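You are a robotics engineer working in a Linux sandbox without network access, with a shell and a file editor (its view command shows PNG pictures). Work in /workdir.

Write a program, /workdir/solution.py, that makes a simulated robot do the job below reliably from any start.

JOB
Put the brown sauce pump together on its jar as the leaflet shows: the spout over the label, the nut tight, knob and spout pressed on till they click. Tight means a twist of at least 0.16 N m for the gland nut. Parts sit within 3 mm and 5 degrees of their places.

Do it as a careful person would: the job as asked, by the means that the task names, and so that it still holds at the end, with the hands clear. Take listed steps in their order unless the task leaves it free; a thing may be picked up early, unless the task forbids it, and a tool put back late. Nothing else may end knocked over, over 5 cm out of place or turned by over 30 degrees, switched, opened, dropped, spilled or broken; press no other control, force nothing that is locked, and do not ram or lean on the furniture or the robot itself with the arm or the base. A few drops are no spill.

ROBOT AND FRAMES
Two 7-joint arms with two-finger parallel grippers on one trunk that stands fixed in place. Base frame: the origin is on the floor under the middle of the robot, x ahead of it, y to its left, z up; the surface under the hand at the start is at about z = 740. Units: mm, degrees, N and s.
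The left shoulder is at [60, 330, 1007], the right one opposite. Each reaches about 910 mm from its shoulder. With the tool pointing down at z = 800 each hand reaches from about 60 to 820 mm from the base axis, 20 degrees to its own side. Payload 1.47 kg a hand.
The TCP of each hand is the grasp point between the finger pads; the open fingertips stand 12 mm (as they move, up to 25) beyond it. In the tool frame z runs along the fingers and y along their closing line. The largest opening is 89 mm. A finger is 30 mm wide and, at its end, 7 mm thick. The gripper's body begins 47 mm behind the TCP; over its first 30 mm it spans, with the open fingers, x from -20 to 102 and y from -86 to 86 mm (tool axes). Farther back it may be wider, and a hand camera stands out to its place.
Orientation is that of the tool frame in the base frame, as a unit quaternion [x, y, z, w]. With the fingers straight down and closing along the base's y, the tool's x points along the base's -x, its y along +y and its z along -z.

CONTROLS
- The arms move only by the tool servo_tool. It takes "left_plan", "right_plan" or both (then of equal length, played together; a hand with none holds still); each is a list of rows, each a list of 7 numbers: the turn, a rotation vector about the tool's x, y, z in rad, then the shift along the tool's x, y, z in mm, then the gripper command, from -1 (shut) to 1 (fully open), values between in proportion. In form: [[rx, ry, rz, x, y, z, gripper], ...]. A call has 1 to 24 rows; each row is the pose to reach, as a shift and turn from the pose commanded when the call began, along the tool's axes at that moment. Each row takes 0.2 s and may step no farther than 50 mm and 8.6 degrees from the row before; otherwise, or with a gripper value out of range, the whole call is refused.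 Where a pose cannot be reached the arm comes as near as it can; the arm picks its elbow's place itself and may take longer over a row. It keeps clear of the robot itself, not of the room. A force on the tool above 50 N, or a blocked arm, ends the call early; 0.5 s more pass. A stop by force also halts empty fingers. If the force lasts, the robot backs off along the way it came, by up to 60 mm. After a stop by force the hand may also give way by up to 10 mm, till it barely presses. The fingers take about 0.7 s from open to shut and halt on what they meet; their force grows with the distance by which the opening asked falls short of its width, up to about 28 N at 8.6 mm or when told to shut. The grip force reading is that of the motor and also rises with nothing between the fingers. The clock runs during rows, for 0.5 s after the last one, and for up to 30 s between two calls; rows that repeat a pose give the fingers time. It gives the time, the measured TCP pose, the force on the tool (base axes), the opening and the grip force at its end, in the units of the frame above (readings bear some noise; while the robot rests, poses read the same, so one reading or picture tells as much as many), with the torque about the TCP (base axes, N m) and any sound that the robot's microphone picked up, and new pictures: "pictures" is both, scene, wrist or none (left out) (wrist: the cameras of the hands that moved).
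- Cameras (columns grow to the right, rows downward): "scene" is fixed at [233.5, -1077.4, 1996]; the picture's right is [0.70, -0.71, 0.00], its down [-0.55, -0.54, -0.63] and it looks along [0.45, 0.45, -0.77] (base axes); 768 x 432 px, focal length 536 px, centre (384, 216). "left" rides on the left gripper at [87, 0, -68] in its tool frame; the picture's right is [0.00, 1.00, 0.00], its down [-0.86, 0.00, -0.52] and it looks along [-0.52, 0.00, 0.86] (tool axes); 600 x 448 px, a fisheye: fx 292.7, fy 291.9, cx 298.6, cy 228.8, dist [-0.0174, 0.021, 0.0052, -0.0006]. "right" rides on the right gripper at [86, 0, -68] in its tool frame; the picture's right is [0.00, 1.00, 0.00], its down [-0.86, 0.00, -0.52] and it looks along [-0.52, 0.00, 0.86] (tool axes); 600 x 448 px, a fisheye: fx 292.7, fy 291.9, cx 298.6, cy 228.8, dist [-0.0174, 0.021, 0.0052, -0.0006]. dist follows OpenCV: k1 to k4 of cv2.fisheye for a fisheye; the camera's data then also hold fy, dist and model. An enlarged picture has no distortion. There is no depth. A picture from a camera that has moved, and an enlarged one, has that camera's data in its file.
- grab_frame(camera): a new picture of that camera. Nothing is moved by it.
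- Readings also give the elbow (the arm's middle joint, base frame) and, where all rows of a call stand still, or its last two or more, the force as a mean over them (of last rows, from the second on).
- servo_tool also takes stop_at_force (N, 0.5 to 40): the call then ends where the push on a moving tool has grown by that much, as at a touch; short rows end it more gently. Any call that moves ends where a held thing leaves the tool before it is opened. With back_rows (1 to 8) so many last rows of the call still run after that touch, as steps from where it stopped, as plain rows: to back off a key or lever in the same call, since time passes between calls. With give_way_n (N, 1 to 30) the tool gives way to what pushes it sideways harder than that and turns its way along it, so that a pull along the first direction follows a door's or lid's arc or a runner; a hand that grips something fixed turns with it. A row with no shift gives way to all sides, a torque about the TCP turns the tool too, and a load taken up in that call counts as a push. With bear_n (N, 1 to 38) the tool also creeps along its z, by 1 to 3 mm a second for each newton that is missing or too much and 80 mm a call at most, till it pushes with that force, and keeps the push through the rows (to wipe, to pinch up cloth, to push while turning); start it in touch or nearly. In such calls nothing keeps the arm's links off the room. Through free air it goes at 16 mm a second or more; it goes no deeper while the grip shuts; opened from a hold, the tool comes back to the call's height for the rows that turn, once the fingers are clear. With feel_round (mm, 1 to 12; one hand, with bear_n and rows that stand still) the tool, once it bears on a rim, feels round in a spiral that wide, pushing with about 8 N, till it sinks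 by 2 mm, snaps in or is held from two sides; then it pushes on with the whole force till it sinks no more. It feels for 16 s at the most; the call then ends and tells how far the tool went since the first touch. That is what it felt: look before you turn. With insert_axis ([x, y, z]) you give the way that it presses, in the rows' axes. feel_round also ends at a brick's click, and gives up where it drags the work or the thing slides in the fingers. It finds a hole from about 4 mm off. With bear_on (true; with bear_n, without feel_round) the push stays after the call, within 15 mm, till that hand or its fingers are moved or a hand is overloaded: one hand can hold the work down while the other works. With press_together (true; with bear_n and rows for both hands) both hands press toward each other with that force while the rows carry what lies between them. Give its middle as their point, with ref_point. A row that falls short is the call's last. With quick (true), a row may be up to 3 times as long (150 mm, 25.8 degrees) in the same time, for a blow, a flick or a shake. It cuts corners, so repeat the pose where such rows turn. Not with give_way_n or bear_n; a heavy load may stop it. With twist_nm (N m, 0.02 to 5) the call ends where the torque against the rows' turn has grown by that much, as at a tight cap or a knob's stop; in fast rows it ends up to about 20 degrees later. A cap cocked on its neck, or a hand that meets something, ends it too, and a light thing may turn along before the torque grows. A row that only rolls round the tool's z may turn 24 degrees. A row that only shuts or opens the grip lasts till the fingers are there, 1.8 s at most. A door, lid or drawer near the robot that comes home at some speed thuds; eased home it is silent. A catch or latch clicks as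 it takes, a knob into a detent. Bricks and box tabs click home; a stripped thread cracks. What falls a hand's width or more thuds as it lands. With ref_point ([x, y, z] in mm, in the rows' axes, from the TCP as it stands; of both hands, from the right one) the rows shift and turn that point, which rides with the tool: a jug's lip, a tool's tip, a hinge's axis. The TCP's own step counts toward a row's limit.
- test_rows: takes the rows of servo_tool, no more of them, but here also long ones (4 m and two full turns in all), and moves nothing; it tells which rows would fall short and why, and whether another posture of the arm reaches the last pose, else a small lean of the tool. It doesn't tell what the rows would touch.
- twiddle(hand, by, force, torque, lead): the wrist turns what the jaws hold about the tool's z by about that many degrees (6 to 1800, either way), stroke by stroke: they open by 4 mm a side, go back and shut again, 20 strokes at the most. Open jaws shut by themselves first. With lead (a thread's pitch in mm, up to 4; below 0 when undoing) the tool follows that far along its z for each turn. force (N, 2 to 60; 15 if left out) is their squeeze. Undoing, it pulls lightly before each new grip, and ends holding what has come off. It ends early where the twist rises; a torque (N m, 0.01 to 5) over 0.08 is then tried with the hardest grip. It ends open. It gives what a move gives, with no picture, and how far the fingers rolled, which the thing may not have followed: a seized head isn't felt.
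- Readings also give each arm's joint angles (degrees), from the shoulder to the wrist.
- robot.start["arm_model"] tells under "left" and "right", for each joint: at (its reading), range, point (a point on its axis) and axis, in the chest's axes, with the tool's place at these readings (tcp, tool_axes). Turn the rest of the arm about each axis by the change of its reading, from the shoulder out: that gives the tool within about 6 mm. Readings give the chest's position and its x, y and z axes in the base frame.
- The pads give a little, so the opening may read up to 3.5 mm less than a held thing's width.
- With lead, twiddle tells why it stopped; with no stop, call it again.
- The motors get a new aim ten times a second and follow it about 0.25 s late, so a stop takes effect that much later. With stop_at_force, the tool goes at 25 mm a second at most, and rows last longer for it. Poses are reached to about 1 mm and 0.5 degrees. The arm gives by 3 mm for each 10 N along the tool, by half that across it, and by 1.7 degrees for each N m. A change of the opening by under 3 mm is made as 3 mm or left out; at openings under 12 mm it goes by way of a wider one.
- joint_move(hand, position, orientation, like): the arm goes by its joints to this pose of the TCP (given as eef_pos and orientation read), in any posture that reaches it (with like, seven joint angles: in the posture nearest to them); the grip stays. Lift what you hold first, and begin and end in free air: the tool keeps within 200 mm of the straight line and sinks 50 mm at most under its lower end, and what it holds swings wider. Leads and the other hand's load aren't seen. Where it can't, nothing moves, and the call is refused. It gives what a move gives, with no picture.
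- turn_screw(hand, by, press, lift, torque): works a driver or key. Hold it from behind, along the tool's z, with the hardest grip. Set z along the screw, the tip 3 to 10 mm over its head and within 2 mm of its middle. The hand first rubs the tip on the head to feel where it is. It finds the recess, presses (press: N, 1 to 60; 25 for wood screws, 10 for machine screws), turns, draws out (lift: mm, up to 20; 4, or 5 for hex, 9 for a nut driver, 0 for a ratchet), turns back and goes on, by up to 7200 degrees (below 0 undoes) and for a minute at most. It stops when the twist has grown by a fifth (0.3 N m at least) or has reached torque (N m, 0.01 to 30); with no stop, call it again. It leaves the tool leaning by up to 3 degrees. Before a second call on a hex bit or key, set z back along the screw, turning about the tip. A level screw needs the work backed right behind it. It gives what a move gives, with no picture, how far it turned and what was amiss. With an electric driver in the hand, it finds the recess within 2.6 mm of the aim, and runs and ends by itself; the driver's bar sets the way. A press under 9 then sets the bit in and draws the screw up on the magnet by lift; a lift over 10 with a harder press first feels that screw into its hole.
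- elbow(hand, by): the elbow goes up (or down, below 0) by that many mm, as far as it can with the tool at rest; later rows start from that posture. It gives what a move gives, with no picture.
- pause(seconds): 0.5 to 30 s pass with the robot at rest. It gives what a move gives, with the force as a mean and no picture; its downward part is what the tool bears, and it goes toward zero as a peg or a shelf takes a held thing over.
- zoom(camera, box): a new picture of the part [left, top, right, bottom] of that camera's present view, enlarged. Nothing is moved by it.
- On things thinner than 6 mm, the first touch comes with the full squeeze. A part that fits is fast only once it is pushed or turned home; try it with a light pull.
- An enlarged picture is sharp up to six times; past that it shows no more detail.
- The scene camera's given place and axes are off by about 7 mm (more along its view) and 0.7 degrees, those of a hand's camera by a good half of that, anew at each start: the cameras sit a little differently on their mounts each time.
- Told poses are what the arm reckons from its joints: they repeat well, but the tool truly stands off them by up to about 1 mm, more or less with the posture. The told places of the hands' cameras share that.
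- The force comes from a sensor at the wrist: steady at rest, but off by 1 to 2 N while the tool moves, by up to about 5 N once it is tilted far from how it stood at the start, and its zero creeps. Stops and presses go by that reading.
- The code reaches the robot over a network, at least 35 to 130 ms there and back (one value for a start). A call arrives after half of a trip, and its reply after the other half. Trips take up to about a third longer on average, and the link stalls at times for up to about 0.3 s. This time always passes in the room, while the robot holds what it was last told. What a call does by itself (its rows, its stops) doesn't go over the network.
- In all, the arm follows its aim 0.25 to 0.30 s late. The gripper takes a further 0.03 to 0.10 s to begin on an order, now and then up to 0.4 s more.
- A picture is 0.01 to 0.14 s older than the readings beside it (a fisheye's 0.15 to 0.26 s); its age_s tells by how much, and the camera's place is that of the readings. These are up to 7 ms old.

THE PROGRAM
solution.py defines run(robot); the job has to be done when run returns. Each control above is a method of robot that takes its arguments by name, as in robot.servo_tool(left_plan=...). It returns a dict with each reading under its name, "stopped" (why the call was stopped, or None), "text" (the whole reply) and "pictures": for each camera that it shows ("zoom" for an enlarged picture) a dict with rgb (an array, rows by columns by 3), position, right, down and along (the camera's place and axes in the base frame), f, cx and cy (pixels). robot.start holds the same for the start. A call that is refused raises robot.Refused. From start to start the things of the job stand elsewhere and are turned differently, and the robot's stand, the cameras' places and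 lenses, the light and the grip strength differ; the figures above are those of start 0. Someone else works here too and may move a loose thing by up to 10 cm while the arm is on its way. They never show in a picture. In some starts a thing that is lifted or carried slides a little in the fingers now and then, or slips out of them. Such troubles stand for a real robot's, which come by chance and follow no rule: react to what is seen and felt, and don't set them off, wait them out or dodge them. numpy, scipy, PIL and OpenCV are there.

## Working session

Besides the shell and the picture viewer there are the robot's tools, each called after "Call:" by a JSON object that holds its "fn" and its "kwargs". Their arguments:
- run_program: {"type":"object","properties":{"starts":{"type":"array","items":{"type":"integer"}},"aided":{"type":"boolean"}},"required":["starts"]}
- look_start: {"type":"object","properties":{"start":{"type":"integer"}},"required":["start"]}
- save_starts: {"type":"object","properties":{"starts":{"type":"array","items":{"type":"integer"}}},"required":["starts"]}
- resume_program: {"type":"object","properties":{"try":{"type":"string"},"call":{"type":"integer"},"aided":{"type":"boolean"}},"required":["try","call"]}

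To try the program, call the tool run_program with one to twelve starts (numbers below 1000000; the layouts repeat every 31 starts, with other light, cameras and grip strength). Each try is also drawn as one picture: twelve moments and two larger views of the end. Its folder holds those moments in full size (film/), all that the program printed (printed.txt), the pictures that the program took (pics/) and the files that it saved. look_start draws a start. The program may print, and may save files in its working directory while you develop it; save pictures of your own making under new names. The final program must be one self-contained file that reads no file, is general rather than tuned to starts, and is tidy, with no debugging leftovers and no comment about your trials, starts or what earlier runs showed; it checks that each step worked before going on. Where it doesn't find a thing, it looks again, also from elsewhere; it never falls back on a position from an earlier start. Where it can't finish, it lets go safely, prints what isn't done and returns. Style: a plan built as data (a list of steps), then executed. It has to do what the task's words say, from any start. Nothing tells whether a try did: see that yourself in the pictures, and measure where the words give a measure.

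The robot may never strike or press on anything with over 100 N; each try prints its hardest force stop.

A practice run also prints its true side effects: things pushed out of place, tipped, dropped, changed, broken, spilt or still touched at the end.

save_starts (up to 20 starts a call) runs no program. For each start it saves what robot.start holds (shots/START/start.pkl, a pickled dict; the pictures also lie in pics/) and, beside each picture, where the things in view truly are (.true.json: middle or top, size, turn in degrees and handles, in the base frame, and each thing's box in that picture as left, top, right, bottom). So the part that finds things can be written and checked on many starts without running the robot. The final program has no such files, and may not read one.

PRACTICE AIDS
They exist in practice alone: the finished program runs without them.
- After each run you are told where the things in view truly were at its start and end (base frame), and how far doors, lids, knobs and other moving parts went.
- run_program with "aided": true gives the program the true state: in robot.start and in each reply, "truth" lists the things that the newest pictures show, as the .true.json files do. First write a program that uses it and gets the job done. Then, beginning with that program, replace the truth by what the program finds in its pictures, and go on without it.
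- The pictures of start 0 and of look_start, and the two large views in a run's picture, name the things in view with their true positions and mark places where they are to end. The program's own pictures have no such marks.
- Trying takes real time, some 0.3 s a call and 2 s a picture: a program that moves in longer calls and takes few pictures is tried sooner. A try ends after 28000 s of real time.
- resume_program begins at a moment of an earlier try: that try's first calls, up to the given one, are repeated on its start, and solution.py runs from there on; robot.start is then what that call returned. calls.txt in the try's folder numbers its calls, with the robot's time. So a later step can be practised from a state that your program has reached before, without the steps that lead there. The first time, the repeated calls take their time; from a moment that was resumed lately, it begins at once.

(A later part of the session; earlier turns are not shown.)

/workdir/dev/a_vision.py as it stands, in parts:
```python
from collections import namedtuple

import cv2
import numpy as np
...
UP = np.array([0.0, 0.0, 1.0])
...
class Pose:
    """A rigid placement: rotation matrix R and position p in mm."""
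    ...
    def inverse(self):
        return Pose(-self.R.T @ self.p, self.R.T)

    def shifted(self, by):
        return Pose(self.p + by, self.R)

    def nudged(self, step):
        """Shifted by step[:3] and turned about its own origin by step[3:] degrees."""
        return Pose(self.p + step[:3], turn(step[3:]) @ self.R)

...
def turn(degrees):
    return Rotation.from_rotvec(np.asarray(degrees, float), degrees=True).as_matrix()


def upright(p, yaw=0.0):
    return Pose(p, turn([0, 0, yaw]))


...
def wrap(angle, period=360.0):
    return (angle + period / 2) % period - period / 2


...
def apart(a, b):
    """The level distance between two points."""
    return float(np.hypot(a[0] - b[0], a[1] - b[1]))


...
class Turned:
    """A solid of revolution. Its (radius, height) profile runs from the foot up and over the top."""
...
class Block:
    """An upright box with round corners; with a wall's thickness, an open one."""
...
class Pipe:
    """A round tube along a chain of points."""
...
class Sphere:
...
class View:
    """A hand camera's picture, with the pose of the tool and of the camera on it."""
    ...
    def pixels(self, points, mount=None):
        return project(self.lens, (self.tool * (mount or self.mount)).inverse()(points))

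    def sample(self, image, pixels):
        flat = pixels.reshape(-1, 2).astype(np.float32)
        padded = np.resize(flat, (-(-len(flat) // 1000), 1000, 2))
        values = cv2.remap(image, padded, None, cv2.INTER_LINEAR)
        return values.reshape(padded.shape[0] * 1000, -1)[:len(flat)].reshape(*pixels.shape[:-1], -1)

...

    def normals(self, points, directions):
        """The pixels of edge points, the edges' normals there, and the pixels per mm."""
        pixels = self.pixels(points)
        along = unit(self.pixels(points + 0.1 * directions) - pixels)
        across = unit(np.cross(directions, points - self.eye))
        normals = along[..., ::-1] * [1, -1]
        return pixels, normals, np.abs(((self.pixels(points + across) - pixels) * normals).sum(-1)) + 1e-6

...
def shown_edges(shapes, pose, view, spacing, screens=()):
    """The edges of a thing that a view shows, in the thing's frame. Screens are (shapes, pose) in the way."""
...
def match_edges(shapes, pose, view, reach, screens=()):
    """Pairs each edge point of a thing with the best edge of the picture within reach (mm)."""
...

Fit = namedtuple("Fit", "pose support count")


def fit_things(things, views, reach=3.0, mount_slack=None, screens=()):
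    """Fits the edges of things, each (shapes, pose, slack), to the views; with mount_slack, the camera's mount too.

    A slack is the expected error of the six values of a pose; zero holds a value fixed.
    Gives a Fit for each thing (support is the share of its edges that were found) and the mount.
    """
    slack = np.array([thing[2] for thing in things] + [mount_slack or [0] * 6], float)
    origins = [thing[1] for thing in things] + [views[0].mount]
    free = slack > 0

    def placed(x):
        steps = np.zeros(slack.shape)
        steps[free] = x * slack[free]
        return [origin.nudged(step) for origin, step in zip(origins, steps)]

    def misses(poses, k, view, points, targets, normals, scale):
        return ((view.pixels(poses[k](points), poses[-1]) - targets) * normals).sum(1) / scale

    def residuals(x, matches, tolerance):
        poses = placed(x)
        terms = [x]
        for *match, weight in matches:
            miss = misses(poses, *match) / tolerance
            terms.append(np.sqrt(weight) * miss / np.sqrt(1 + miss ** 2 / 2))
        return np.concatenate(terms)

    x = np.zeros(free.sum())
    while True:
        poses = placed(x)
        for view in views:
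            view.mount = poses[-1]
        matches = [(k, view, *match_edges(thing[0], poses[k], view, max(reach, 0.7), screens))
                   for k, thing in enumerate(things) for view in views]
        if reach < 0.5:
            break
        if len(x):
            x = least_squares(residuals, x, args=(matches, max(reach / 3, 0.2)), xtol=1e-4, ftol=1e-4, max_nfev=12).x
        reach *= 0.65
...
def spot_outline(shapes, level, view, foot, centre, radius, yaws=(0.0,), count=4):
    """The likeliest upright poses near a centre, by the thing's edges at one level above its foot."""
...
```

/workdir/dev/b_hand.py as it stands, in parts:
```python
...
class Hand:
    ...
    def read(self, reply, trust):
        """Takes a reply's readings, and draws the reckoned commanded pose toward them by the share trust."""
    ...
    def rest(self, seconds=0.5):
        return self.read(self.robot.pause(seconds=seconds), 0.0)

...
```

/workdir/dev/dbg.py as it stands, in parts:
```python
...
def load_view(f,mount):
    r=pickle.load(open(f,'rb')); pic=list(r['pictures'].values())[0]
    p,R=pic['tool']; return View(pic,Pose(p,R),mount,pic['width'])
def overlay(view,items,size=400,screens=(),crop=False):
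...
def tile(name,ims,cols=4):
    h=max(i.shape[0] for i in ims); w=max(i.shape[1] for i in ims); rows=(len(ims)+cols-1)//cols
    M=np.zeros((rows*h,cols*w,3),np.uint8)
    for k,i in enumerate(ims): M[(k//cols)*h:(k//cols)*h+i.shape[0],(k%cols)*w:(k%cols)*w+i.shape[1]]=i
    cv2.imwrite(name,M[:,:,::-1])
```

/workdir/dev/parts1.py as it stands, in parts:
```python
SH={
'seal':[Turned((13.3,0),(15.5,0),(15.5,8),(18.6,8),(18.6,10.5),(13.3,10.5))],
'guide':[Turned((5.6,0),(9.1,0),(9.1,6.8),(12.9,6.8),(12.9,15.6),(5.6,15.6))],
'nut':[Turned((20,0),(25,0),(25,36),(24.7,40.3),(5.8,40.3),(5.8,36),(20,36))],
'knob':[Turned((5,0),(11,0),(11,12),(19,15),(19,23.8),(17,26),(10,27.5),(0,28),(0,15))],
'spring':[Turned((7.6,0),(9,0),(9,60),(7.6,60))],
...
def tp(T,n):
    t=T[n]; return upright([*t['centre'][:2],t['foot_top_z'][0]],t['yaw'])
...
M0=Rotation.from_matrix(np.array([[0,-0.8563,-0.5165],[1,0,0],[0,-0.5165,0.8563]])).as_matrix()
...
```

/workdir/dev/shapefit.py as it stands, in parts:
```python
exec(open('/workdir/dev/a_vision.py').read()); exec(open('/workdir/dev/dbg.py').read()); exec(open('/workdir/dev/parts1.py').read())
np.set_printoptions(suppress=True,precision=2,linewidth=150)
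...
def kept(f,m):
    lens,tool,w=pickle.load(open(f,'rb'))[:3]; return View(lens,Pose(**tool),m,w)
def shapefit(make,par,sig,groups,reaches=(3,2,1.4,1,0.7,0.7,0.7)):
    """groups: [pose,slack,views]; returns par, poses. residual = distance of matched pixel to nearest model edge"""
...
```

Call:
{"fn": "run_program", "kwargs": {"starts": [0,4,5,9,10,14], "aided": true}}

```text
start 0: the program ran to its end; ended at 80 s after 70 calls; force stops 0; side effects: none; picture: runs/019_start0/film.png
truly, at the start (base frame, mm): brown sauce jar middle [571.0, 136.0, 787.0], turned 135.0 degrees; sauce pump lid middle [647.0, 371.0, 774.0], turned -92.0 degrees; barrel seal middle [467.0, -86.0, 765.0], turned -76.0 degrees; pump barrel middle [448.0, 404.0, 797.0], turned 165.0 degrees; valve ball middle [511.0, 345.0, 774.0], turned -92.0 degrees; pump spring middle [594.0, -183.0, 790.0], turned -76.0 degrees; pump plunger middle [682.0, -162.0, 795.0], turned -76.0 degrees; rod guide middle [484.0, -154.0, 768.0], turned -76.0 degrees; gland nut middle [545.0, -87.0, 780.0], turned -76.0 degrees; plunger knob middle [505.0, -219.0, 774.0], turned -76.0 degrees; pump spout middle [630.0, -61.0, 784.0], turned -76.0 degrees; blue peg board middle [581.0, -130.0, 761.0], turned -76.0 degrees; blue drying board middle [602.0, 392.0, 754.0], turned -92.0 degrees
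truly, at the end (base frame, mm): brown sauce jar middle [571.0, 136.0, 787.0], turned 135.0 degrees; sauce pump lid middle [647.0, 371.0, 774.0], turned -92.0 degrees; barrel seal middle [467.0, -86.0, 765.0], turned -76.0 degrees; pump barrel middle [448.0, 404.0, 797.0], turned 165.0 degrees; valve ball middle [511.0, 345.0, 774.0], turned -92.0 degrees; pump spring middle [594.0, -183.0, 790.0], turned -76.0 degrees; pump plunger middle [682.0, -162.0, 795.0], turned -76.0 degrees; rod guide middle [484.0, -154.0, 768.0], turned -76.0 degrees; gland nut middle [545.0, -87.0, 780.0], turned -76.0 degrees; plunger knob middle [505.0, -219.0, 774.0], turned -76.0 degrees; pump spout middle [630.0, -61.0, 784.0], turned -76.0 degrees; blue drying board middle [602.0, 392.0, 754.0], turned -92.0 degrees; blue peg board middle [581.0, -130.0, 761.0], turned -76.0 degrees
[2] survey: p [ 500.2  330.8 1130.1] F [0.1 0.  0.1] T [0.   0.01 0.  ] w 88.8 0.1 |  []
[6] survey: p [ 500.1 -160.1 1130.4] F [0.  0.1 0.4] T [-0.03  0.01 -0.01] w 88.8 0.0 |  []
[('board', array([ -21., -522.,    7.]))]

start 4: the program ran to its end; ended at 77 s after 70 calls; force stops 0; side effects: none; picture: runs/019_start4/film.png
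truly, at the start (base frame, mm): brown sauce jar middle [682.0, -28.0, 787.0], turned 95.0 degrees; sauce pump lid middle [705.0, 230.0, 774.0], turned -90.0 degrees; barrel seal middle [520.0, -154.0, 765.0], turned -88.0 degrees; pump barrel middle [376.0, 303.0, 797.0], turned 0.0 degrees; valve ball middle [570.0, 200.0, 774.0], turned -90.0 degrees; pump spring middle [625.0, -275.0, 790.0], turned -88.0 degrees; pump plunger middle [715.0, -271.0, 795.0], turned -88.0 degrees; rod guide middle [523.0, -224.0, 768.0], turned -88.0 degrees; gland nut middle [596.0, -171.0, 780.0], turned -88.0 degrees; plunger knob middle [531.0, -291.0, 774.0], turned -88.0 degrees; pump spout middle [684.0, -162.0, 784.0], turned -88.0 degrees; blue peg board middle [623.0, -220.0, 761.0], turned -88.0 degrees; blue drying board middle [660.0, 250.0, 754.0], turned -90.0 degrees
truly, at the end (base frame, mm): brown sauce jar middle [682.0, -28.0, 787.0], turned 95.0 degrees; sauce pump lid middle [705.0, 230.0, 774.0], turned -90.0 degrees; barrel seal middle [520.0, -154.0, 765.0], turned -88.0 degrees; pump barrel middle [376.0, 303.0, 797.0], turned 0.0 degrees; valve ball middle [570.0, 200.0, 774.0], turned -90.0 degrees; pump spring middle [625.0, -275.0, 790.0], turned -88.0 degrees; pump plunger middle [715.0, -271.0, 795.0], turned -88.0 degrees; rod guide middle [523.0, -224.0, 768.0], turned -88.0 degrees; gland nut middle [596.0, -171.0, 780.0], turned -88.0 degrees; plunger knob middle [531.0, -291.0, 774.0], turned -88.0 degrees; pump spout middle [684.0, -162.0, 784.0], turned -88.0 degrees; sauce pump leaflet middle [934.0, -49.0, 873.0], turned -92.0 degrees; blue peg board middle [623.0, -220.0, 761.0], turned -88.0 degrees; blue drying board middle [660.0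, 250.0, 754.0], turned -90.0 degrees
[2] survey: p [ 500.4  329.4 1130. ] F [ 0.1 -0.5  0. ] T [0.06 0.   0.  ] w 88.8 0.1 |  []
[6] survey: p [ 500.6 -160.9 1130.4] F [ 0.6 -0.7 -0.3] T [0.08 0.07 0.  ] w 88.8 0.1 |  []
[]

start 5: the program ran to its end; ended at 77 s after 70 calls; force stops 0; side effects: none; picture: runs/019_start5/film.png
truly, at the start (base frame, mm): brown sauce jar middle [649.0, -72.0, 787.0], turned 88.0 degrees; sauce pump lid middle [717.0, 170.0, 774.0], turned -71.0 degrees; barrel seal middle [564.0, -215.0, 765.0], turned -84.0 degrees; pump barrel middle [502.0, 249.0, 797.0], turned -52.0 degrees; valve ball middle [598.0, 99.0, 774.0], turned -71.0 degrees; pump spring middle [677.0, -328.0, 790.0], turned -84.0 degrees; pump plunger middle [766.0, -319.0, 795.0], turned -84.0 degrees; rod guide middle [571.0, -285.0, 768.0], turned -84.0 degrees; gland nut middle [641.0, -227.0, 780.0], turned -84.0 degrees; plunger knob middle [584.0, -352.0, 774.0], turned -84.0 degrees; pump spout middle [728.0, -212.0, 784.0], turned -84.0 degrees; blue drying board middle [668.0, 175.0, 754.0], turned -71.0 degrees; blue peg board middle [671.0, -274.0, 761.0], turned -84.0 degrees
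truly, at the end (base frame, mm): brown sauce jar middle [649.0, -72.0, 787.0], turned 88.0 degrees; sauce pump lid middle [717.0, 170.0, 774.0], turned -71.0 degrees; barrel seal middle [564.0, -215.0, 765.0], turned -84.0 degrees; pump barrel middle [502.0, 249.0, 797.0], turned -52.0 degrees; valve ball middle [598.0, 99.0, 774.0], turned -71.0 degrees; pump spring middle [677.0, -328.0, 790.0], turned -84.0 degrees; pump plunger middle [766.0, -319.0, 795.0], turned -84.0 degrees; rod guide middle [571.0, -285.0, 768.0], turned -84.0 degrees; gland nut middle [641.0, -227.0, 780.0], turned -84.0 degrees; plunger knob middle [584.0, -352.0, 774.0], turned -84.0 degrees; pump spout middle [728.0, -212.0, 784.0], turned -84.0 degrees; blue peg board middle [671.0, -274.0, 761.0], turned -84.0 degrees; blue drying board middle [668.0, 175.0, 754.0], turned -71.0 degrees; sauce pump leaflet middle [1008.0, 45.0, 873.0], turned -85.0 degrees
[2] survey: p [ 499.6  330.5 1130. ] F [ 0.  -0.3 -0.4] T [ 0.05 -0.01 -0.01] w 88.8 0.0 |  []
[7] survey: p [ 499.9 -161.2 1130.2] F [ 0.   0.1 -0.2] T [-0.01  0.    0.01] w 88.8 0.0 |  []
[]

start 9: the program ran to its end; ended at 81 s after 70 calls; force stops 0; side effects: none; picture: runs/019_start9/film.png
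truly, at the start (base frame, mm): brown sauce jar middle [714.0, 0.0, 787.0], turned -177.0 degrees; sauce pump lid middle [755.0, 230.0, 774.0], turned -90.0 degrees; barrel seal middle [567.0, -189.0, 765.0], turned -91.0 degrees; pump barrel middle [551.0, 347.0, 797.0], turned -118.0 degrees; valve ball middle [620.0, 200.0, 774.0], turned -90.0 degrees; pump spring middle [665.0, -316.0, 790.0], turned -91.0 degrees; pump plunger middle [755.0, -317.0, 795.0], turned -91.0 degrees; rod guide middle [566.0, -259.0, 768.0], turned -91.0 degrees; gland nut middle [642.0, -210.0, 780.0], turned -91.0 degrees; plunger knob middle [570.0, -327.0, 774.0], turned -91.0 degrees; pump spout middle [731.0, -207.0, 784.0], turned -91.0 degrees; blue drying board middle [710.0, 250.0, 754.0], turned -90.0 degrees
truly, at the end (base frame, mm): brown sauce jar middle [714.0, 0.0, 787.0], turned -177.0 degrees; sauce pump lid middle [755.0, 230.0, 774.0], turned -90.0 degrees; barrel seal middle [567.0, -189.0, 765.0], turned -91.0 degrees; pump barrel middle [551.0, 347.0, 797.0], turned -118.0 degrees; valve ball middle [620.0, 200.0, 774.0], turned -90.0 degrees; pump spring middle [665.0, -316.0, 790.0], turned -91.0 degrees; pump plunger middle [755.0, -317.0, 795.0], turned -91.0 degrees; rod guide middle [566.0, -259.0, 768.0], turned -91.0 degrees; gland nut middle [642.0, -210.0, 780.0], turned -91.0 degrees; plunger knob middle [570.0, -327.0, 774.0], turned -91.0 degrees; pump spout middle [731.0, -207.0, 784.0], turned -91.0 degrees; blue peg board middle [666.0, -261.0, 761.0], turned -91.0 degrees; blue drying board middle [710.0, 250.0, 754.0], turned -90.0 degrees; sauce pump leaflet middle [978.0, -110.0, 873.0], turned -82.0 degrees
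[2] survey: p [ 499.9  329.8 1129.5] F [ 0.1 -0.1  0.4] T [0.01 0.02 0.  ] w 88.8 0.2 |  []
[7] survey: p [ 499.9 -161.7 1130. ] F [-0.2  0.  -0.2] T [ 0.   -0.03  0.  ] w 88.8 0.2 |  []
[]

start 10: the program ran to its end; ended at 73 s after 70 calls; force stops 0; side effects: none; picture: runs/019_start10/film.png
truly, at the start (base frame, mm): brown sauce jar middle [710.0, 105.0, 787.0], turned 32.0 degrees; sauce pump lid middle [755.0, 330.0, 774.0], turned -90.0 degrees; barrel seal middle [597.0, -64.0, 765.0], turned -103.0 degrees; pump barrel middle [435.0, 282.0, 797.0], turned 167.0 degrees; valve ball middle [620.0, 300.0, 774.0], turned -90.0 degrees; pump spring middle [667.0, -208.0, 790.0], turned -103.0 degrees; pump plunger middle [754.0, -229.0, 795.0], turned -103.0 degrees; rod guide middle [581.0, -132.0, 768.0], turned -103.0 degrees; gland nut middle [666.0, -100.0, 780.0], turned -103.0 degrees; plunger knob middle [571.0, -200.0, 774.0], turned -103.0 degrees; pump spout middle [753.0, -115.0, 784.0], turned -103.0 degrees
truly, at the end (base frame, mm): brown sauce jar middle [710.0, 105.0, 787.0], turned 32.0 degrees; sauce pump lid middle [755.0, 330.0, 774.0], turned -90.0 degrees; barrel seal middle [597.0, -64.0, 765.0], turned -103.0 degrees; pump barrel middle [435.0, 282.0, 797.0], turned 167.0 degrees; valve ball middle [620.0, 300.0, 774.0], turned -90.0 degrees; pump spring middle [667.0, -208.0, 790.0], turned -103.0 degrees; pump plunger middle [754.0, -229.0, 795.0], turned -103.0 degrees; rod guide middle [581.0, -132.0, 768.0], turned -103.0 degrees; gland nut middle [666.0, -100.0, 780.0], turned -103.0 degrees; plunger knob middle [571.0, -200.0, 774.0], turned -103.0 degrees; pump spout middle [753.0,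 -115.0, 784.0], turned -103.0 degrees; blue peg board middle [679.0, -155.0, 761.0], turned -103.0 degrees; blue drying board middle [710.0, 350.0, 754.0], turned -90.0 degrees; sauce pump leaflet middle [1006.0, 68.0, 873.0], turned -87.0 degrees
[2] survey: p [ 500.1  330.7 1130.2] F [-0.2  0.  -0.1] T [ 0.01 -0.03  0.  ] w 88.8 0.1 |  []
[6] survey: p [ 500.3 -160.3 1130.3] F [0.4 0.1 0.2] T [-0.02  0.03  0.  ] w 88.8 0.1 |  []
[]

start 14: the program ran to its end; ended at 80 s after 70 calls; force stops 0; side effects: none; picture: runs/019_start14/film.png
truly, at the start (base frame, mm): brown sauce jar middle [606.0, 210.0, 787.0], turned -149.0 degrees; sauce pump lid middle [655.0, 430.0, 774.0], turned -90.0 degrees; barrel seal middle [487.0, 50.0, 765.0], turned -107.0 degrees; pump barrel middle [396.0, 417.0, 797.0], turned 114.0 degrees; valve ball middle [520.0, 400.0, 774.0], turned -90.0 degrees; pump spring middle [547.0, -99.0, 790.0], turned -107.0 degrees; pump plunger middle [633.0, -125.0, 795.0], turned -107.0 degrees; rod guide middle [467.0, -17.0, 768.0], turned -107.0 degrees; gland nut middle [553.0, 9.0, 780.0], turned -107.0 degrees; plunger knob middle [452.0, -83.0, 774.0], turned -107.0 degrees; pump spout middle [639.0, -12.0, 784.0], turned -107.0 degrees; blue peg board middle [563.0, -46.0, 761.0], turned -107.0 degrees
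truly, at the end (base frame, mm): brown sauce jar middle [606.0, 210.0, 787.0], turned -149.0 degrees; sauce pump lid middle [655.0, 430.0, 774.0], turned -90.0 degrees; barrel seal middle [487.0, 50.0, 765.0], turned -107.0 degrees; pump barrel middle [396.0, 417.0, 797.0], turned 114.0 degrees; valve ball middle [520.0, 400.0, 774.0], turned -90.0 degrees; pump spring middle [547.0, -99.0, 790.0], turned -107.0 degrees; pump plunger middle [633.0, -125.0, 795.0], turned -107.0 degrees; rod guide middle [467.0, -17.0, 768.0], turned -107.0 degrees; gland nut middle [553.0, 9.0, 780.0], turned -107.0 degrees; plunger knob middle [452.0, -83.0, 774.0], turned -107.0 degrees; pump spout middle [639.0, -12.0, 784.0], turned -107.0 degrees; blue drying board middle [610.0, 450.0, 754.0], turned -90.0 degrees
[2] survey: p [ 500.3  329.5 1130.3] F [-0.1 -0.2  0. ] T [ 0.01 -0.02  0.  ] w 88.8 0.0 |  []
[6] survey: p [ 500.1 -160.5 1129.8] F [ 0.1 -0.2  0.1] T [0.02 0.01 0.  ] w 88.8 0.1 |  []
[]
```

```bash
cd /workdir; nproc; cat > dev/c3.py <<'EOF'
exec(open('/workdir/dev/shapefit.py').read())
import sys,time
def desc(m): return np.r_[m.p,Rotation.from_matrix(m.R@M0.T).as_rotvec(degrees=True)]
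for s in (0,4,5,9,10,14):
    D=f'/workdir/runs/019_start{s}/'; T=pickle.load(open(D+'T.pkl','rb')); ms=[Pose(**m) for m in pickle.load(open(D+'mounts.pkl','rb'))]; out=[]
    for name,n,m in (('left','barrel',ms[0]),('right','guide',ms[1])):
        vs=[kept(D+f'{name}_cal{k}.pkl',m) for k in range(5)]; P=tp(T,n); lv=115 if n=='barrel' else 15.6
        # coarse: per-view spot, then solve
        spots=[spot_outline(SH[n],lv,v,P.p[2],P.p,14,count=1)[0].p+UP*lv for v in vs]; px=[v.pixels(q) for v,q in zip(vs,spots)]
        def res(x): return np.r_[np.concatenate([(v.pixels(P.p+[x[6],x[7],lv],m.nudged(x[:6]))-u)/v.lens['f']*np.linalg.norm(v.eye-q)/0.4 for v,u,q in zip(vs,px,spots)]),x[:3]/3,x[3:6]/0.5]
        x=least_squares(res,np.zeros(8)).x
        for v in vs: v.mount=m.nudged(x[:6])
        (f,),m2=fit_things([(SH[n],P.shifted([x[6],x[7],0]),[2,2,0,0,0,0])],vs,1.2,[3,3,3,.5,.5,.5])
        ds=[fit_things([(SH[n],f.pose,[2,2,0,0,0,0])],[v],1.2)[0][0].pose.p-f.pose.p for v in vs]
        dz=[fit_things([(SH[n],f.pose,[2,2,2,0,0,0])],[v],1.2)[0][0].pose.p[2]-f.pose.p[2] for v in vs]
        print(s,name,'coarse',x[:6],'->',desc(m2),'sup %.2f'%f.support,'off',(f.pose.p-P.p)[:2],'res',np.array([np.hypot(*d[:2]) for d in ds]),'dz',np.array(dz))
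        out.append(vars(m2))
    pickle.dump(out,open(D+'cal.pkl','wb'))
EOF
python3 dev/c3.py
```

```text
2
0 left coarse [ 4.42 -2.92 -1.62  0.13  0.18 -0.02] -> [ 89.91  -2.95 -68.36  -0.02  -0.02   0.01] sup 0.77 off [0.17 0.51] res [0.12 0.12 0.09 0.26 0.2 ] dz [2.2  1.05 1.02 2.42 1.98]
0 right coarse [ 6.26  1.74 -0.92  0.05 -0.07 -0.01] -> [ 93.38   1.94 -70.43  -0.04  -0.45   0.11] sup 0.99 off [-0.17 -0.  ] res [0.13 0.07 0.11 0.05 0.18] dz [-1.85 -0.55 -0.71 -2.14 -1.2 ]
4 left coarse [-3.28 -0.53  9.6   0.47 -0.4   0.35] -> [ 79.72  -1.54 -54.58   0.09  -0.09   0.3 ] sup 0.74 off [-0.27  0.07] res [0.14 0.14 0.09 0.01 0.2 ] dz [1.02 0.78 0.78 1.56 1.98]
4 right coarse [ 3.88 -0.28  3.4  -0.05  0.13  0.12] -> [ 92.49  -1.5  -66.01  -0.2   -0.26  -0.19] sup 0.97 off [-0.36  0.03] res [0.04 0.14 0.26 0.15 0.25] dz [-2.   -0.71 -1.02 -2.22 -1.41]
5 left coarse [ 1.62  0.51 -0.31 -0.09  0.36 -0.42] -> [ 86.37   1.5  -65.63  -0.06   0.43  -0.49] sup 0.75 off [-0.75 -0.85] res [0.03 0.16 0.23 0.11 0.26] dz [1.72 0.73 0.69 0.77 1.87]
5 right coarse [ 6.35  3.98 -1.95 -0.01  0.15 -0.23] -> [ 93.81   4.42 -72.15   0.12  -0.03  -0.44] sup 0.98 off [0.72 0.59] res [0.18 0.09 0.25 0.09 0.1 ] dz [-1.44 -0.33 -0.41 -1.67 -1.06]
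9 left coarse [-0.24 -2.46 -2.58  0.31  0.19  0.18] -> [ 86.74  -2.02 -68.41   0.18  -0.13   0.19] sup 0.77 off [-0.11  0.12] res [0.17 0.01 0.18 0.05 0.29] dz [3.1  0.9  0.74 1.88 2.19]
9 right coarse [ 2.72 -1.63 -0.14 -0.56 -0.15  0.34] -> [ 90.75  -1.35 -69.79  -0.73  -0.44   0.59] sup 0.97 off [0.23 0.18] res [0.09 0.06 0.09 0.07 0.16] dz [-1.44 -0.39 -0.79 -2.07 -1.11]
10 left coarse [ 3.37 -0.48 -5.96  0.14  0.27 -0.11] -> [ 90.23   0.69 -72.79   0.12  -0.12  -0.05] sup 0.76 off [-0.35  0.33] res [0.04 0.14 0.21 0.08 0.29] dz [1.63 1.23 0.83 2.35 2.19]
10 right coarse [ 5.47 -0.66  6.8  -0.14  0.34  0.12] -> [ 92.03  -1.35 -62.51  -0.51   0.27  -0.25] sup 0.98 off [ 0.39 -0.39] res [0.1  0.02 0.05 0.14 0.13] dz [-1.48 -0.39 -0.46 -2.11 -1.19]
14 left coarse [ 1.17 -5.03  4.01  0.38  0.3  -0.41] -> [ 86.19  -6.13 -62.95   0.1    0.32  -0.94] sup 0.73 off [-0.65 -0.25] res [0.32 0.18 0.33 0.17 0.21] dz [0.73 0.71 1.63 2.19 2.31]
14 right coarse [ 0.65  0.79 -0.82  0.11 -0.25  0.52] -> [ 86.18   1.06 -69.61   0.21  -0.21   0.55] sup 0.99 off [ 0.05 -0.3 ] res [0.07 0.04 0.04 0.03 0.08] dz [-1.52 -0.08 -0.3  -1.54 -0.6 ]
```

```bash
cd /workdir; cat > dev/s2.py <<'EOF'
exec(open('/workdir/dev/shapefit.py').read())
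import sys
S=(0,4,5,9,10,14)
def cal(s): return dict(zip(('left','right'),[Pose(**m) for m in pickle.load(open(f'/workdir/runs/019_start{s}/cal.pkl','rb'))]))
def groups(n,hand,slack,starts=S):
    G=[]
    for s in starts:
        D=f'/workdir/runs/019_start{s}/'; T=pickle.load(open(D+'T.pkl','rb')); m=cal(s)[hand]
        vs=[kept(f,m) for f in (sorted(glob.glob(D+hand+'_cal*.pkl')) if n in('guide','barrel') else [D+f'{hand}_{n}.pkl'])]
        if s==0: vs+=[load_view(f,m) for f in sorted(glob.glob(f'/workdir/runs/006_start0/{hand[0].upper()}_{n}_*.pkl'))]
        G.append([tp(T,n),np.array(slack,float),vs])
    return G
def held(f,hand):
    lens,tool,mount,w,pose=pickle.load(open(glob.glob(f)[0],'rb')); return [Pose(**pose),np.array([2,2,1,.3,.3,0.]),[View(lens,Pose(**tool),cal(0)[hand],w)]]
U=[1,1,0,0,0,0]
J={
'guide':(lambda ri,ro,h,h0:[Turned((ri,0),(9.1,0),(9.1,h0),(ro,h0),(ro,h),(ri,h))],[5.6,12.9,15.6,6.8],[.3,.3,.02,1],'right',U,(0,4,9)),
'barrel':(lambda ri,ro,rf,f0,f1,rb:[Turned((4,0),(rb-1.5,0),(rb,2),(rb,f0),(rf,f0),(rf,f1),(ro,f1),(ro,115),(ri,115),(ri,4))],[9.6,12.5,18.4,101,103.8,12.5],[.3,.3,.5,1,1,.3],'left',U,(0,5,9)),
'seal':(lambda ri,ro,h,h0:[Turned((ri,0),(15.5,0),(15.5,h0),(ro,h0),(ro,h),(ri,h))],[13.3,18.6,10.5,8],[.3,.3,.5,.5],'right',U,S),
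'nut':(lambda ri,rt,ro,h,h0:[Turned((20,0),(ro,0),(ro,h0),(rt,h0),(rt,h),(ri,h),(ri,h0),(20,h0))],[5.8,24.3,25,40.3,37.5],[.3,.5,.3,.5,1],'right',U,S),
'knob':(lambda r,h0,h1:[Turned((5,0),(11,0),(11,12),(r,h0),(r,h1),(17,26),(10,27.5),(0,28),(0,15))],[19,15,23.8],[.3,1,1],'right',U,S),
'plunger':(lambda r,h0,rr,h:[Turned((0,0),(r,0),(r,h0),(rr,h0),(rr,h),(0,h))],[9.1,13.8,5,99],[.3,1,.2,.5],'right',[1.5,1.5,0,1.5,1.5,0],S),
'lid':(lambda hx,hy,c,t,ri,ro,rb,h,si,so,sh:[Block(hx,hy,c,t-2.7,t),Turned((ri,t),(rb,t),(ro,h),(ri,h),at=(0,22,0)),Turned((si,t),(so,t),(so,sh),(si,sh),at=(0,-40,0))],[54.5,69.5,9,11,16.1,19.3,19.8,28,6.1,10.2,23],[.5,.5,1,.5,.3,.3,.3,.3,.3,.3,.5],'left',[1,1,0,0,0,1],S),
}
if __name__=='__main__':
  ims=[]
  for n in sys.argv[1:]:
    make,par,sig,hand,slack,st=J[n]; G=groups(n,hand,slack,st)
    for f in glob.glob(f'/workdir/runs/01[12]_start0/ov*_{n}_held.pkl'): G.append(held(f,hand))
    p,poses=shapefit(make,par,sig,G,(2,1.2,.8,.7,.7)); print(n,np.array(par),'->',p,'pose d',np.array([q.p-g[0].p for q,g in zip(poses,G)]).round(1).tolist())
    ims+=[overlay(G[k][2][0],[(make(*p),poses[k])],300,crop=True) for k in (1,-1)]
  tile('/tmp/m.png',ims,5)
EOF
time python3 dev/s2.py guide barrel seal nut knob plunger lid
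```

```text
guide [ 5.6 12.9 15.6  6.8] -> [ 5.56 12.84 15.56  7.22] pose d [[-0.1, 0.0, 0.0], [-0.3, 0.0, 0.0], [0.2, 0.2, 0.0], [-2.1, 1.3, 0.5]]
barrel [  9.6  12.5  18.4 101.  103.8  12.5] -> [  9.58  12.72  18.06 102.78 103.09  12.66] pose d [[0.2, 0.5, 0.0], [-0.8, -0.9, 0.0], [-0.2, 0.1, 0.0], [1.2, 0.7, -2.3]]
seal [13.3 18.6 10.5  8. ] -> [13.41 18.59 10.55  8.78] pose d [[0.2, 0.1, 0.0], [-0.1, -0.1, 0.0], [-0.1, 0.3, 0.0], [0.3, 0.2, 0.0], [-0.4, -0.3, 0.0], [0.4, -0.2, 0.0]]
nut [ 5.8 24.3 25.  40.3 37.5] -> [ 6.03 24.67 24.72 39.34 39.33] pose d [[-0.3, -0.3, 0.0], [-0.4, -0.3, 0.0], [-0.2, 0.6, 0.0], [0.3, -0.4, 0.0], [-0.7, -0.9, 0.0], [0.5, -0.1, 0.0], [-2.2, 1.3, 1.3]]
knob [19.  15.  23.8] -> [18.94 14.53 22.76] pose d [[0.4, 0.1, 0.0], [-0.5, -1.0, 0.0], [0.4, 0.4, 0.0], [0.6, -0.1, 0.0], [0.1, 0.0, 0.0], [0.1, -0.7, 0.0]]
plunger [ 9.1 13.8  5.  99. ] -> [ 9.05 12.73  5.   98.1 ] pose d [[-0.4, 0.5, 0.0], [0.0, -0.6, 0.0], [0.9, 1.4, 0.0], [0.9, -0.3, 0.0], [0.1, 0.6, 0.0], [-0.4, -0.4, 0.0], [-1.1, 0.2, 1.8]]
lid [54.5 69.5  9.  11.  16.1 19.3 19.8 28.   6.1 10.2 23. ] -> [53.92 68.82  9.13 11.26 15.98 18.74 19.6  28.04  5.97 10.36 23.94] pose d [[0.4, 0.5, 0.0], [0.3, -0.5, 0.0], [-0.6, -0.5, 0.0], [-0.3, 0.4, 0.0], [0.1, -0.3, 0.0], [-1.3, -0.5, 0.0], [0.4, 0.2, -0.8]]
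real	0m53.495s
user	0m58.741s
sys	0m0.595s
```

View /tmp/m.png

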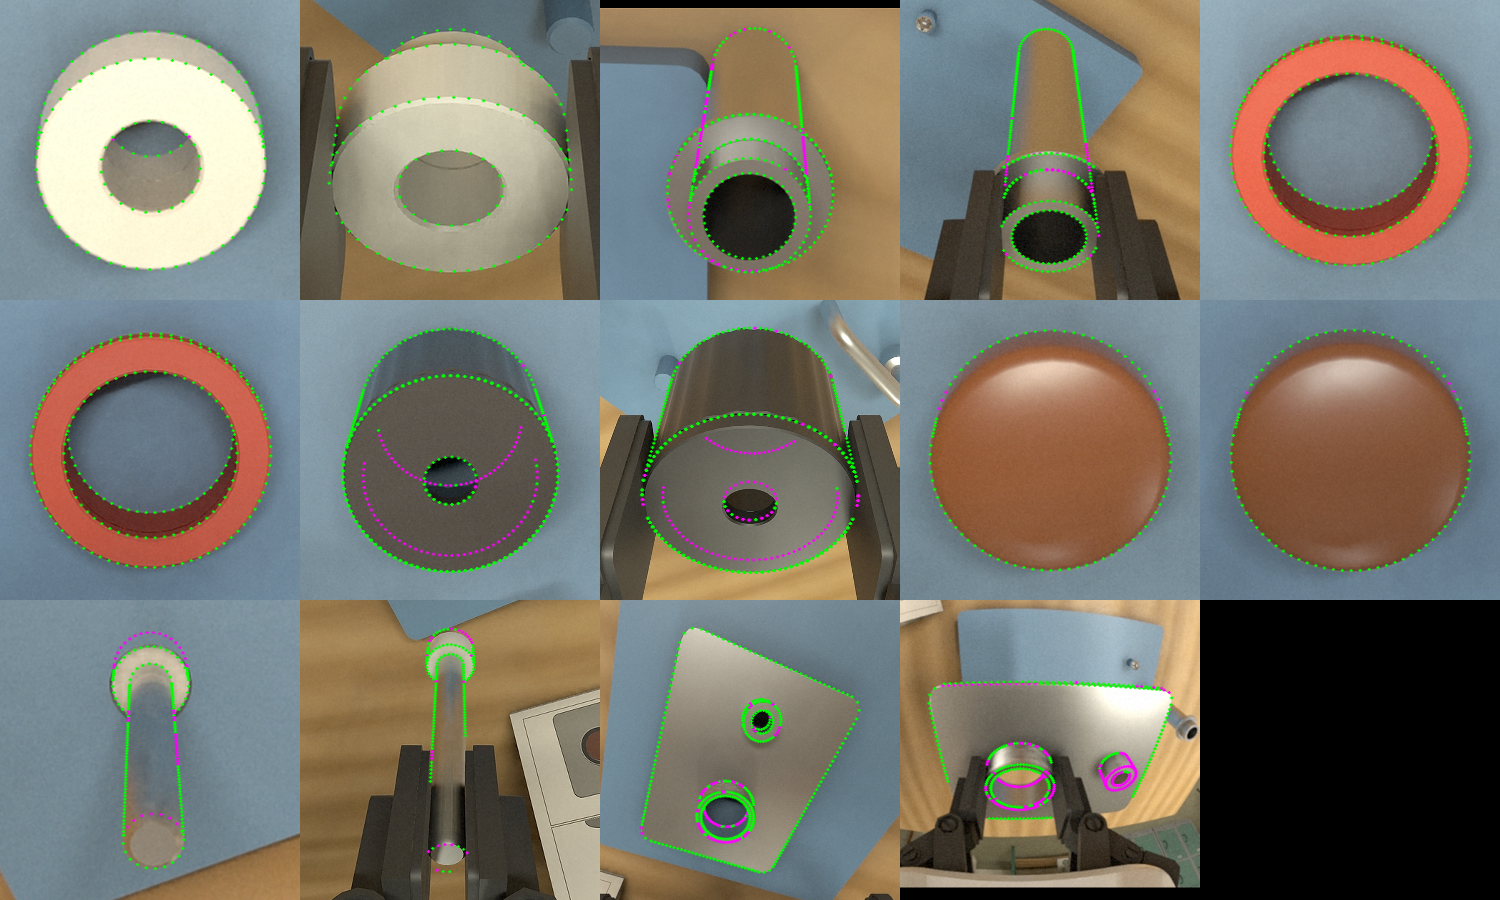

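```bash
cd /workdir; cp dev/a_vision.py dev/a_vision_old.py; python3 - <<'EOF'
s=open('dev/a_vision.py').read()
i=s.index('Fit = namedtuple')
s=s[:i]+'''Fit = namedtuple("Fit", "pose support count")


def fit_edges(shapes, start, views, slack, reach=2.0, screens=(), pivot=(0, 0, 0), mount_slack=(0,) * 6):
    """Fits a thing's edges to the views. With mount_slack, it also corrects the camera's mount in them.

    A slack is the expected error of the six values of a pose, which turns about the pivot; zero holds a value fixed.
    The support is the share of the edges that were found.
    """
    slack = np.array([slack, mount_slack], float)
    free, pivot, mount = slack > 0, Pose(pivot), views[0].mount

    def placed(x):
        steps = np.zeros(slack.shape)
        steps[free] = x * slack[free]
        return (start * pivot).nudged(steps[0]) * pivot.inverse(), mount.nudged(steps[1])

    def misses(pose, camera, view, points, targets, normals, scale):
        return ((view.pixels(pose(points), camera) - targets) * normals).sum(1) / scale

    def residuals(x, matches, tolerance):
        poses, terms = placed(x), [x]
        for *match, weight in matches:
            miss = misses(*poses, *match) / tolerance
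            terms.append(np.sqrt(weight) * miss / np.sqrt(1 + miss ** 2 / 2))
        return np.concatenate(terms)

    x = np.zeros(free.sum())
    while True:
        pose, camera = placed(x)
        for view in views:
            view.mount = camera
        matches = [(view, *match_edges(shapes, pose, view, max(reach, 0.7), screens)) for view in views]
        if reach < 0.5:
            break
        x = least_squares(residuals, x, args=(matches, max(reach / 3, 0.2)), xtol=1e-4, ftol=1e-4, max_nfev=12).x
        reach *= 0.65
    found = np.concatenate([(np.abs(misses(pose, camera, *m[:-1])) < np.maximum(0.4, 0.7 / m[4])) & (m[5] > 0)
                            for m in matches])
    return Fit(pose, found.sum() / max(len(found), 15), len(found))


def sweep(thing, view, rest, radius, yaws, step, count=3, screens=()):
    """The likeliest places of a thing, shifted from the pose rest by up to radius and turned by one of the yaws."""
    blur = max(0.55 * step * view.lens["f"] / np.linalg.norm(rest.p - view.eye), 1.0)
    field = view.edge_field(blur)
    likeness = view.likeness(thing.colour) if thing.colour else None
    tiles = int(radius / 40) + 1
    middles = (np.arange(tiles) + 0.5) / tiles * 2 * radius - radius
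    span = np.arange(-round(radius / tiles / step), round(radius / tiles / step) + 1) * step
    offsets = np.array([[x, y, 0] for x in span for y in span])
    results = []
    for middle in ([x, y, 0] for x in middles for y in middles):
        for yaw in yaws:
            pose = rest.nudged(np.r_[middle, 0, 0, yaw])
            points, directions = shown_edges(thing.shapes, pose, view, max(thing.radius / 6, 2.0), screens)
            if len(points) < 10:
                continue
            u, v = view.normals(pose(points), directions @ pose.R.T)[1].T
            along = view.sample(field, view.pixels(pose(points) + offsets[:, None]))
            scores = (along * np.stack([u * u - v * v, 2 * u * v], 1)).sum((1, 2)) / (len(points) + 10)
            if thing.colour:
                scores *= 0.25 + 0.75 * view.sample(likeness, view.pixels(pose(thing.patch) + offsets[:, None])).mean((1, 2))
            results += [(scores[k], pose.shifted(offsets[k])) for k in np.argsort(-scores)[:25]]
    best = []
    for score, pose in sorted(results, key=lambda result: -result[0]):
        if score > 0.08 and len(best) < count and all(apart(pose.p, other.p) > 3 * step for _, other in best):
            best.append((score, pose))
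    return best
'''
s=s.replace('''    def normals(self, points, directions):''','''    def edge_field(self, blur):
        """The directions of the picture's edges as double angles, scaled from 0 to 1 by how plain they are."""
        smooth = cv2.GaussianBlur(np.sqrt(self.rgb.astype(np.float32) + 6), (0, 0), blur)
        du, dv = (cv2.Sobel(smooth, cv2.CV_32F, dx, 1 - dx, scale=2.5 * blur / 8) for dx in (1, 0))
        return np.dstack([(du * du - dv * dv).sum(2), 2 * (du * dv).sum(2)]) / ((du * du + dv * dv).sum(2)[..., None] + 1)

    def likeness(self, colour):
        """How like a colour each pixel is, from 0 to 1. Hue counts for much and brightness for little."""
        mix = np.array([[1 / 3, 1 / 3, 1 / 3], [1, -1, 0], [0, -1, 1]]) / [[0.55], [0.15], [0.17]]
        gap = np.log((cv2.blur(self.rgb, (3, 3)) + 10.0) / (np.array(colour) + 10.0)) @ mix.T
        return np.exp(-(gap ** 2).sum(2) / 2).astype(np.float32)

    def normals(self, points, directions):''')
s=s.replace("from collections import namedtuple\n","from collections import namedtuple\nfrom dataclasses import dataclass\n")
open('dev/a_vision.py','w').write(s)
import numpy as np
for n,(L,a,b) in dict(board=(4.71,-0.24,0.13),seal=(4.66,0.76,-0.16),guide=(5.44,0.01,-0.12),nut=(4.0,0.05,-0.10),knob=(4.29,0.49,-0.42),jar=(5.09,0.09,-0.25),lid=(4.97,0.05,-0.14),bore=(2.9,0.08,-0.15)).items():
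    g=L-(a+b)/3; print(n,np.round(np.exp([g+a,g,g+b])-4))
EOF
cat > dev/c_things.py <<'EOF'


# ---------------------------------------------------------------- the things of the job

TABLE, BOARD_TOP = 740.0, 760.0


def ring(radius, height):
    a = np.radians(np.arange(0, 360, 45))
    return np.stack([radius * np.cos(a), radius * np.sin(a), height + 0 * a], 1)


@dataclass(frozen=True, eq=False)
class Thing:
    """A thing in its own frame: the origin is under its middle, and z is up as the leaflet shows it."""

    name: str
    shapes: tuple
    radius: float
    height: float
    colour: tuple = None        # its colour ...
    patch: np.ndarray = None    # ... at these points
    period: float = 0.0         # the turn after which it looks the same; 0 if it is round
    wobble: float = 0.0         # how far it may lean where it is kept, in degrees
    support: float = 0.6        # the share of its edges that a true sighting shows
    width: float = 0.0          # the opening at which it is held
    tips: tuple = (0, 0, 0)     # where the fingertips come to
    soft: bool = False


SPOUT_PATH = ([(0, 0, 27.6)] + [(0, 13.6 * (np.cos(a) - 1), 57.4 + 13.6 * np.sin(a)) for a in np.radians([0, 22, 45, 68, 90])]
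              + [(0, -49.9 - 14.2 * np.sin(a), 56.8 + 14.2 * np.cos(a)) for a in np.radians([0, 23, 47, 70])] + [(0, -68, 48.5)])

PEG_BOARD, DRYING_BOARD = (Thing(name, (Block(110, 140, 9, 0, 20),), 178, 20, (87, 111, 127), ring(95, 20), 180, support=0.4)
                           for name in ("peg board", "drying board"))
JAR = Thing("jar", (Block(52.3, 67.3, 9, 1, 94, 4.6),), 86, 95, (184, 167, 129), ring(35, 94), 180, support=0.45, width=5)
LID = Thing("lid", (Block(54, 69, 9, 8.4, 11.2), Turned((16, 11.2), (19.7, 11.2), (18.8, 28), (16, 28), at=(0, 22, 0)),
                    Turned((6, 11.2), (10.3, 11.2), (10.3, 23.8), (6, 23.8), at=(0, -40, 0))),
            88, 28, (152, 144, 125), ring(48, 11.2), 360, support=0.45, width=40, tips=(0, 22, 14))
SEAL = Thing("seal", (Turned((13.4, 0), (15.5, 0), (15.5, 8.4), (18.6, 8.4), (18.6, 10.5), (13.4, 10.5)),),
             18.6, 10.5, (181, 82, 70), ring(16, 10.5), width=16.5, tips=(0, 0, 6.5), soft=True)
BARREL = Thing("barrel", (Turned((4, 0), (11.2, 0), (12.7, 2), (12.7, 100.3), (18.1, 100.3), (18.1, 103.1), (12.7, 103.1),
                                 (12.7, 115), (9.6, 115), (9.6, 4)),),
               18.1, 115, (16, 15, 12), ring(4, 115), support=0.5, width=25, tips=(0, 0, 104.8))
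BALL = Thing("ball", (Sphere(7),), 7, 14, width=14, tips=(0, 0, 3.5))
SPRING = Thing("spring", (Turned((7.6, 0), (9, 0), (9, 60), (7.6, 60)),), 9, 60, wobble=1.5, width=18, tips=(0, 0, 41))
PLUNGER = Thing("plunger", (Turned((0, 0), (9.05, 0), (9.05, 13.2), (5, 13.2), (5, 98.7), (0, 98.7)),),
                9, 98.7, wobble=2.0, width=10, tips=(0, 0, 78))
GUIDE = Thing("rod guide", (Turned((5.55, 0), (9.1, 0), (9.1, 7.2), (12.85, 7.2), (12.85, 15.55), (5.55, 15.55)),),
              12.85, 15.55, (238, 235, 208), ring(9, 15.55), width=25.6, tips=(0, 0, 8))
NUT = Thing("gland nut", (Turned((20, 0), (24.8, 0), (24.8, 37), (24.2, 37), (24.2, 40), (6, 40), (6, 36), (20, 36), plain=(3,)),),
            25, 40, (54, 52, 46), ring(16, 40), width=49.4, tips=(0, 0, 24))
KNOB = Thing("knob", (Turned((5, 0), (11, 0), (11, 12), (18.95, 14.5), (18.95, 22.8), (17, 26), (10, 27.5), (0, 28), (0, 15)),),
             19, 28, (112, 67, 43), ring(10, 27), width=37.8, tips=(0, 0, 13))
SPOUT = Thing("spout", (Turned((0, 0), (5.6, 0), (5.6, 10.4), (9.5, 10.4), (9.5, 26.6), (5, 27.6), (0, 27.6), plain=(5,)),
                        Pipe(5, *SPOUT_PATH)),
              45, 76, period=360, wobble=2.0, width=10, tips=(0, -3, 54))

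# Where the boards' pegs and holes hold the parts, in the boards' frames.
HOMES = {
    LID: (DRYING_BOARD, Pose([20, 45, 20])),
    BALL: (DRYING_BOARD, Pose([50, -90, 27])),
    SEAL: (PEG_BOARD, Pose([-70, -100, 20])),
    GUIDE: (PEG_BOARD, Pose([0, -100, 20])),
    KNOB: (PEG_BOARD, Pose([68, -95, 20])),
    NUT: (PEG_BOARD, Pose([-50, -25, 20])),
    SPRING: (PEG_BOARD, Pose([55, 0, 20])),
    PLUNGER: (PEG_BOARD, Pose([55, 90, 6])),
    SPOUT: (PEG_BOARD, Pose([-55, 101, 11.5], turn([9, 0, 0]))),
}
EOF
cat > dev/lib.py <<'EOF'
import pickle,glob,time,sys
for f in ('a_vision','c_things','dbg'): exec(open(f'/workdir/dev/{f}.py').read())
np.set_printoptions(suppress=True,precision=2,linewidth=170)
def kept(f,m):
    lens,tool,w=pickle.load(open(f,'rb'))[:3]; return View(lens,Pose(**tool),m,w)
def tp(T,n):
    t=T[n]; return upright([*t['centre'][:2],t['foot_top_z'][0]],t['yaw'])
EOF
cat > dev/t3.py <<'EOF'
exec(open('/workdir/dev/lib.py').read())
import json
def TT(s):
    T={}
    for f in glob.glob(f'/workdir/shots/{s}/pics/*.true.json'):
        d=json.load(open(f)); d=d if isinstance(d,list) else d.get('things',d)
        for t in d: T[t['name']]=t
    return T
for s in (0,4,5,9,10,14):
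    D=f'/workdir/runs/019_start{s}/'; T=pickle.load(open(D+'T.pkl','rb')); ms=dict(zip(('left','right'),[Pose(**m) for m in pickle.load(open(D+'mounts.pkl','rb'))]))
    V={h:kept(D+h+'_survey.pkl',ms[h]) for h in ms}
    def show(th,h,c,r,yaws,step,true=None):
        t=time.time(); res=sweep(th,V[h],Pose(c),r,yaws,step); 
        print(s,th.name,h,'%.1fs'%(time.time()-t),[('%.2f'%sc,(p.p-(true.p if true else 0))[:2].round().tolist(),round(wrap(p.yaw-(true.yaw if true else 0),th.period or 1))) for sc,p in res])
    show(DRYING_BOARD,'left',[640,310,740],170,np.arange(-130,-50,3),6)
    show(PEG_BOARD,'right',[630,-160,740],170,np.arange(-130,-50,3),6)
    j=tp(T,'jar'); show(JAR,'left' if j.p[1]>80 else 'right',[630,80,740],170,np.arange(0,180,5),5,j)
    show(BARREL,'left',[470,400,740],200,[0],2.5,tp(T,'barrel'))
EOF
python3 dev/t3.py
```

```text
board [ 87. 111. 127.]
seal [181.  82.  70.]
guide [237. 235. 208.]
nut [54. 52. 46.]
knob [112.  67.  43.]
jar [183. 167. 129.]
lid [152. 144. 125.]
bore [16. 15. 12.]
0 drying board left 1.3s [('0.45', [608.0, 396.0], 89), ('0.24', [646.0, 396.0], 89), ('0.22', [584.0, 396.0], 89)]
0 peg board right 1.3s [('0.56', [586.0, -130.0], -76), ('0.26', [612.0, -124.0], -76), ('0.19', [562.0, -136.0], -76)]
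0 jar left 2.6s [('0.47', [6.0, 7.0], 0), ('0.34', [6.0, 27.0], -90), ('0.29', [-19.0, 2.0], -90)]
0 barrel left 0.5s [('0.34', [6.0, 4.0], 0), ('0.09', [9.0, -3.0], 0), ('0.08', [184.0, -40.0], 0)]
4 drying board left 1.3s [('0.49', [658.0, 248.0], 89), ('0.28', [696.0, 248.0], 89), ('0.23', [634.0, 248.0], 89)]
4 peg board right 1.2s [('0.55', [630.0, -222.0], -88), ('0.23', [624.0, -196.0], -88), ('0.23', [654.0, -222.0], -85)]
4 jar right 2.6s [('0.41', [6.0, -3.0], 0), ('0.32', [-9.0, 196.0], -5), ('0.24', [-22.0, 206.0], -5)]
4 barrel left 0.5s [('0.26', [-8.0, -0.0], 0), ('0.11', [-16.0, 2.0], 0)]
5 drying board left 1.2s [('0.46', [670.0, 174.0], -73), ('0.29', [708.0, 180.0], -73), ('0.26', [690.0, 186.0], -67)]
5 peg board right 1.1s [('0.48', [680.0, -278.0], -85), ('0.23', [674.0, -296.0], -79), ('0.22', [674.0, -240.0], -88)]
5 jar right 2.5s [('0.43', [11.0, -4.0], 2), ('0.24', [-4.0, -9.0], 2), ('0.23', [34.0, 190.0], 22)]
5 barrel left 0.5s [('0.46', [4.0, -1.0], 0), ('0.13', [-4.0, -3.0], 0)]
9 drying board left 1.2s [('0.39', [708.0, 254.0], 89), ('0.33', [690.0, 260.0], 86), ('0.27', [738.0, 254.0], 89)]
9 peg board right 1.2s [('0.54', [668.0, -260.0], 89), ('0.25', [648.0, -264.0], 89), ('0.23', [654.0, -246.0], 83)]
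9 jar right 2.5s [('0.45', [-1.0, -3.0], 2), ('0.27', [-21.0, -21.0], -88), ('0.27', [14.0, 2.0], -3)]
9 barrel left 0.5s [('0.42', [-4.0, 5.0], 0)]
10 drying board left 1.6s [('0.44', [708.0, 348.0], 89), ('0.27', [690.0, 354.0], 89), ('0.20', [708.0, 328.0], -85)]
10 peg board right 1.3s [('0.47', [692.0, -160.0], 77), ('0.23', [698.0, -136.0], 77), ('0.22', [660.0, -154.0], 77)]
10 jar left 2.5s [('0.51', [-2.0, 8.0], -2), ('0.34', [21.0, 0.0], 88), ('0.31', [8.0, -10.0], -2)]
10 barrel left 0.5s [('0.33', [4.0, 3.0], 0), ('0.15', [-3.0, 6.0], 0)]
14 drying board left 1.4s [('0.54', [616.0, 458.0], 89), ('0.28', [596.0, 458.0], 89), ('0.24', [652.0, 458.0], 89)]
14 peg board right 1.6s [('0.54', [562.0, -42.0], 74), ('0.27', [568.0, -60.0], 68), ('0.25', [586.0, -54.0], 74)]
14 jar left 3.2s [('0.54', [4.0, 6.0], -1), ('0.28', [29.0, -4.0], 84), ('0.27', [14.0, -14.0], -1)]
14 barrel left 0.9s [('0.45', [4.0, 9.0], 0), ('0.12', [-4.0, 6.0], 0), ('0.08', [146.0, -179.0], 0)]
```

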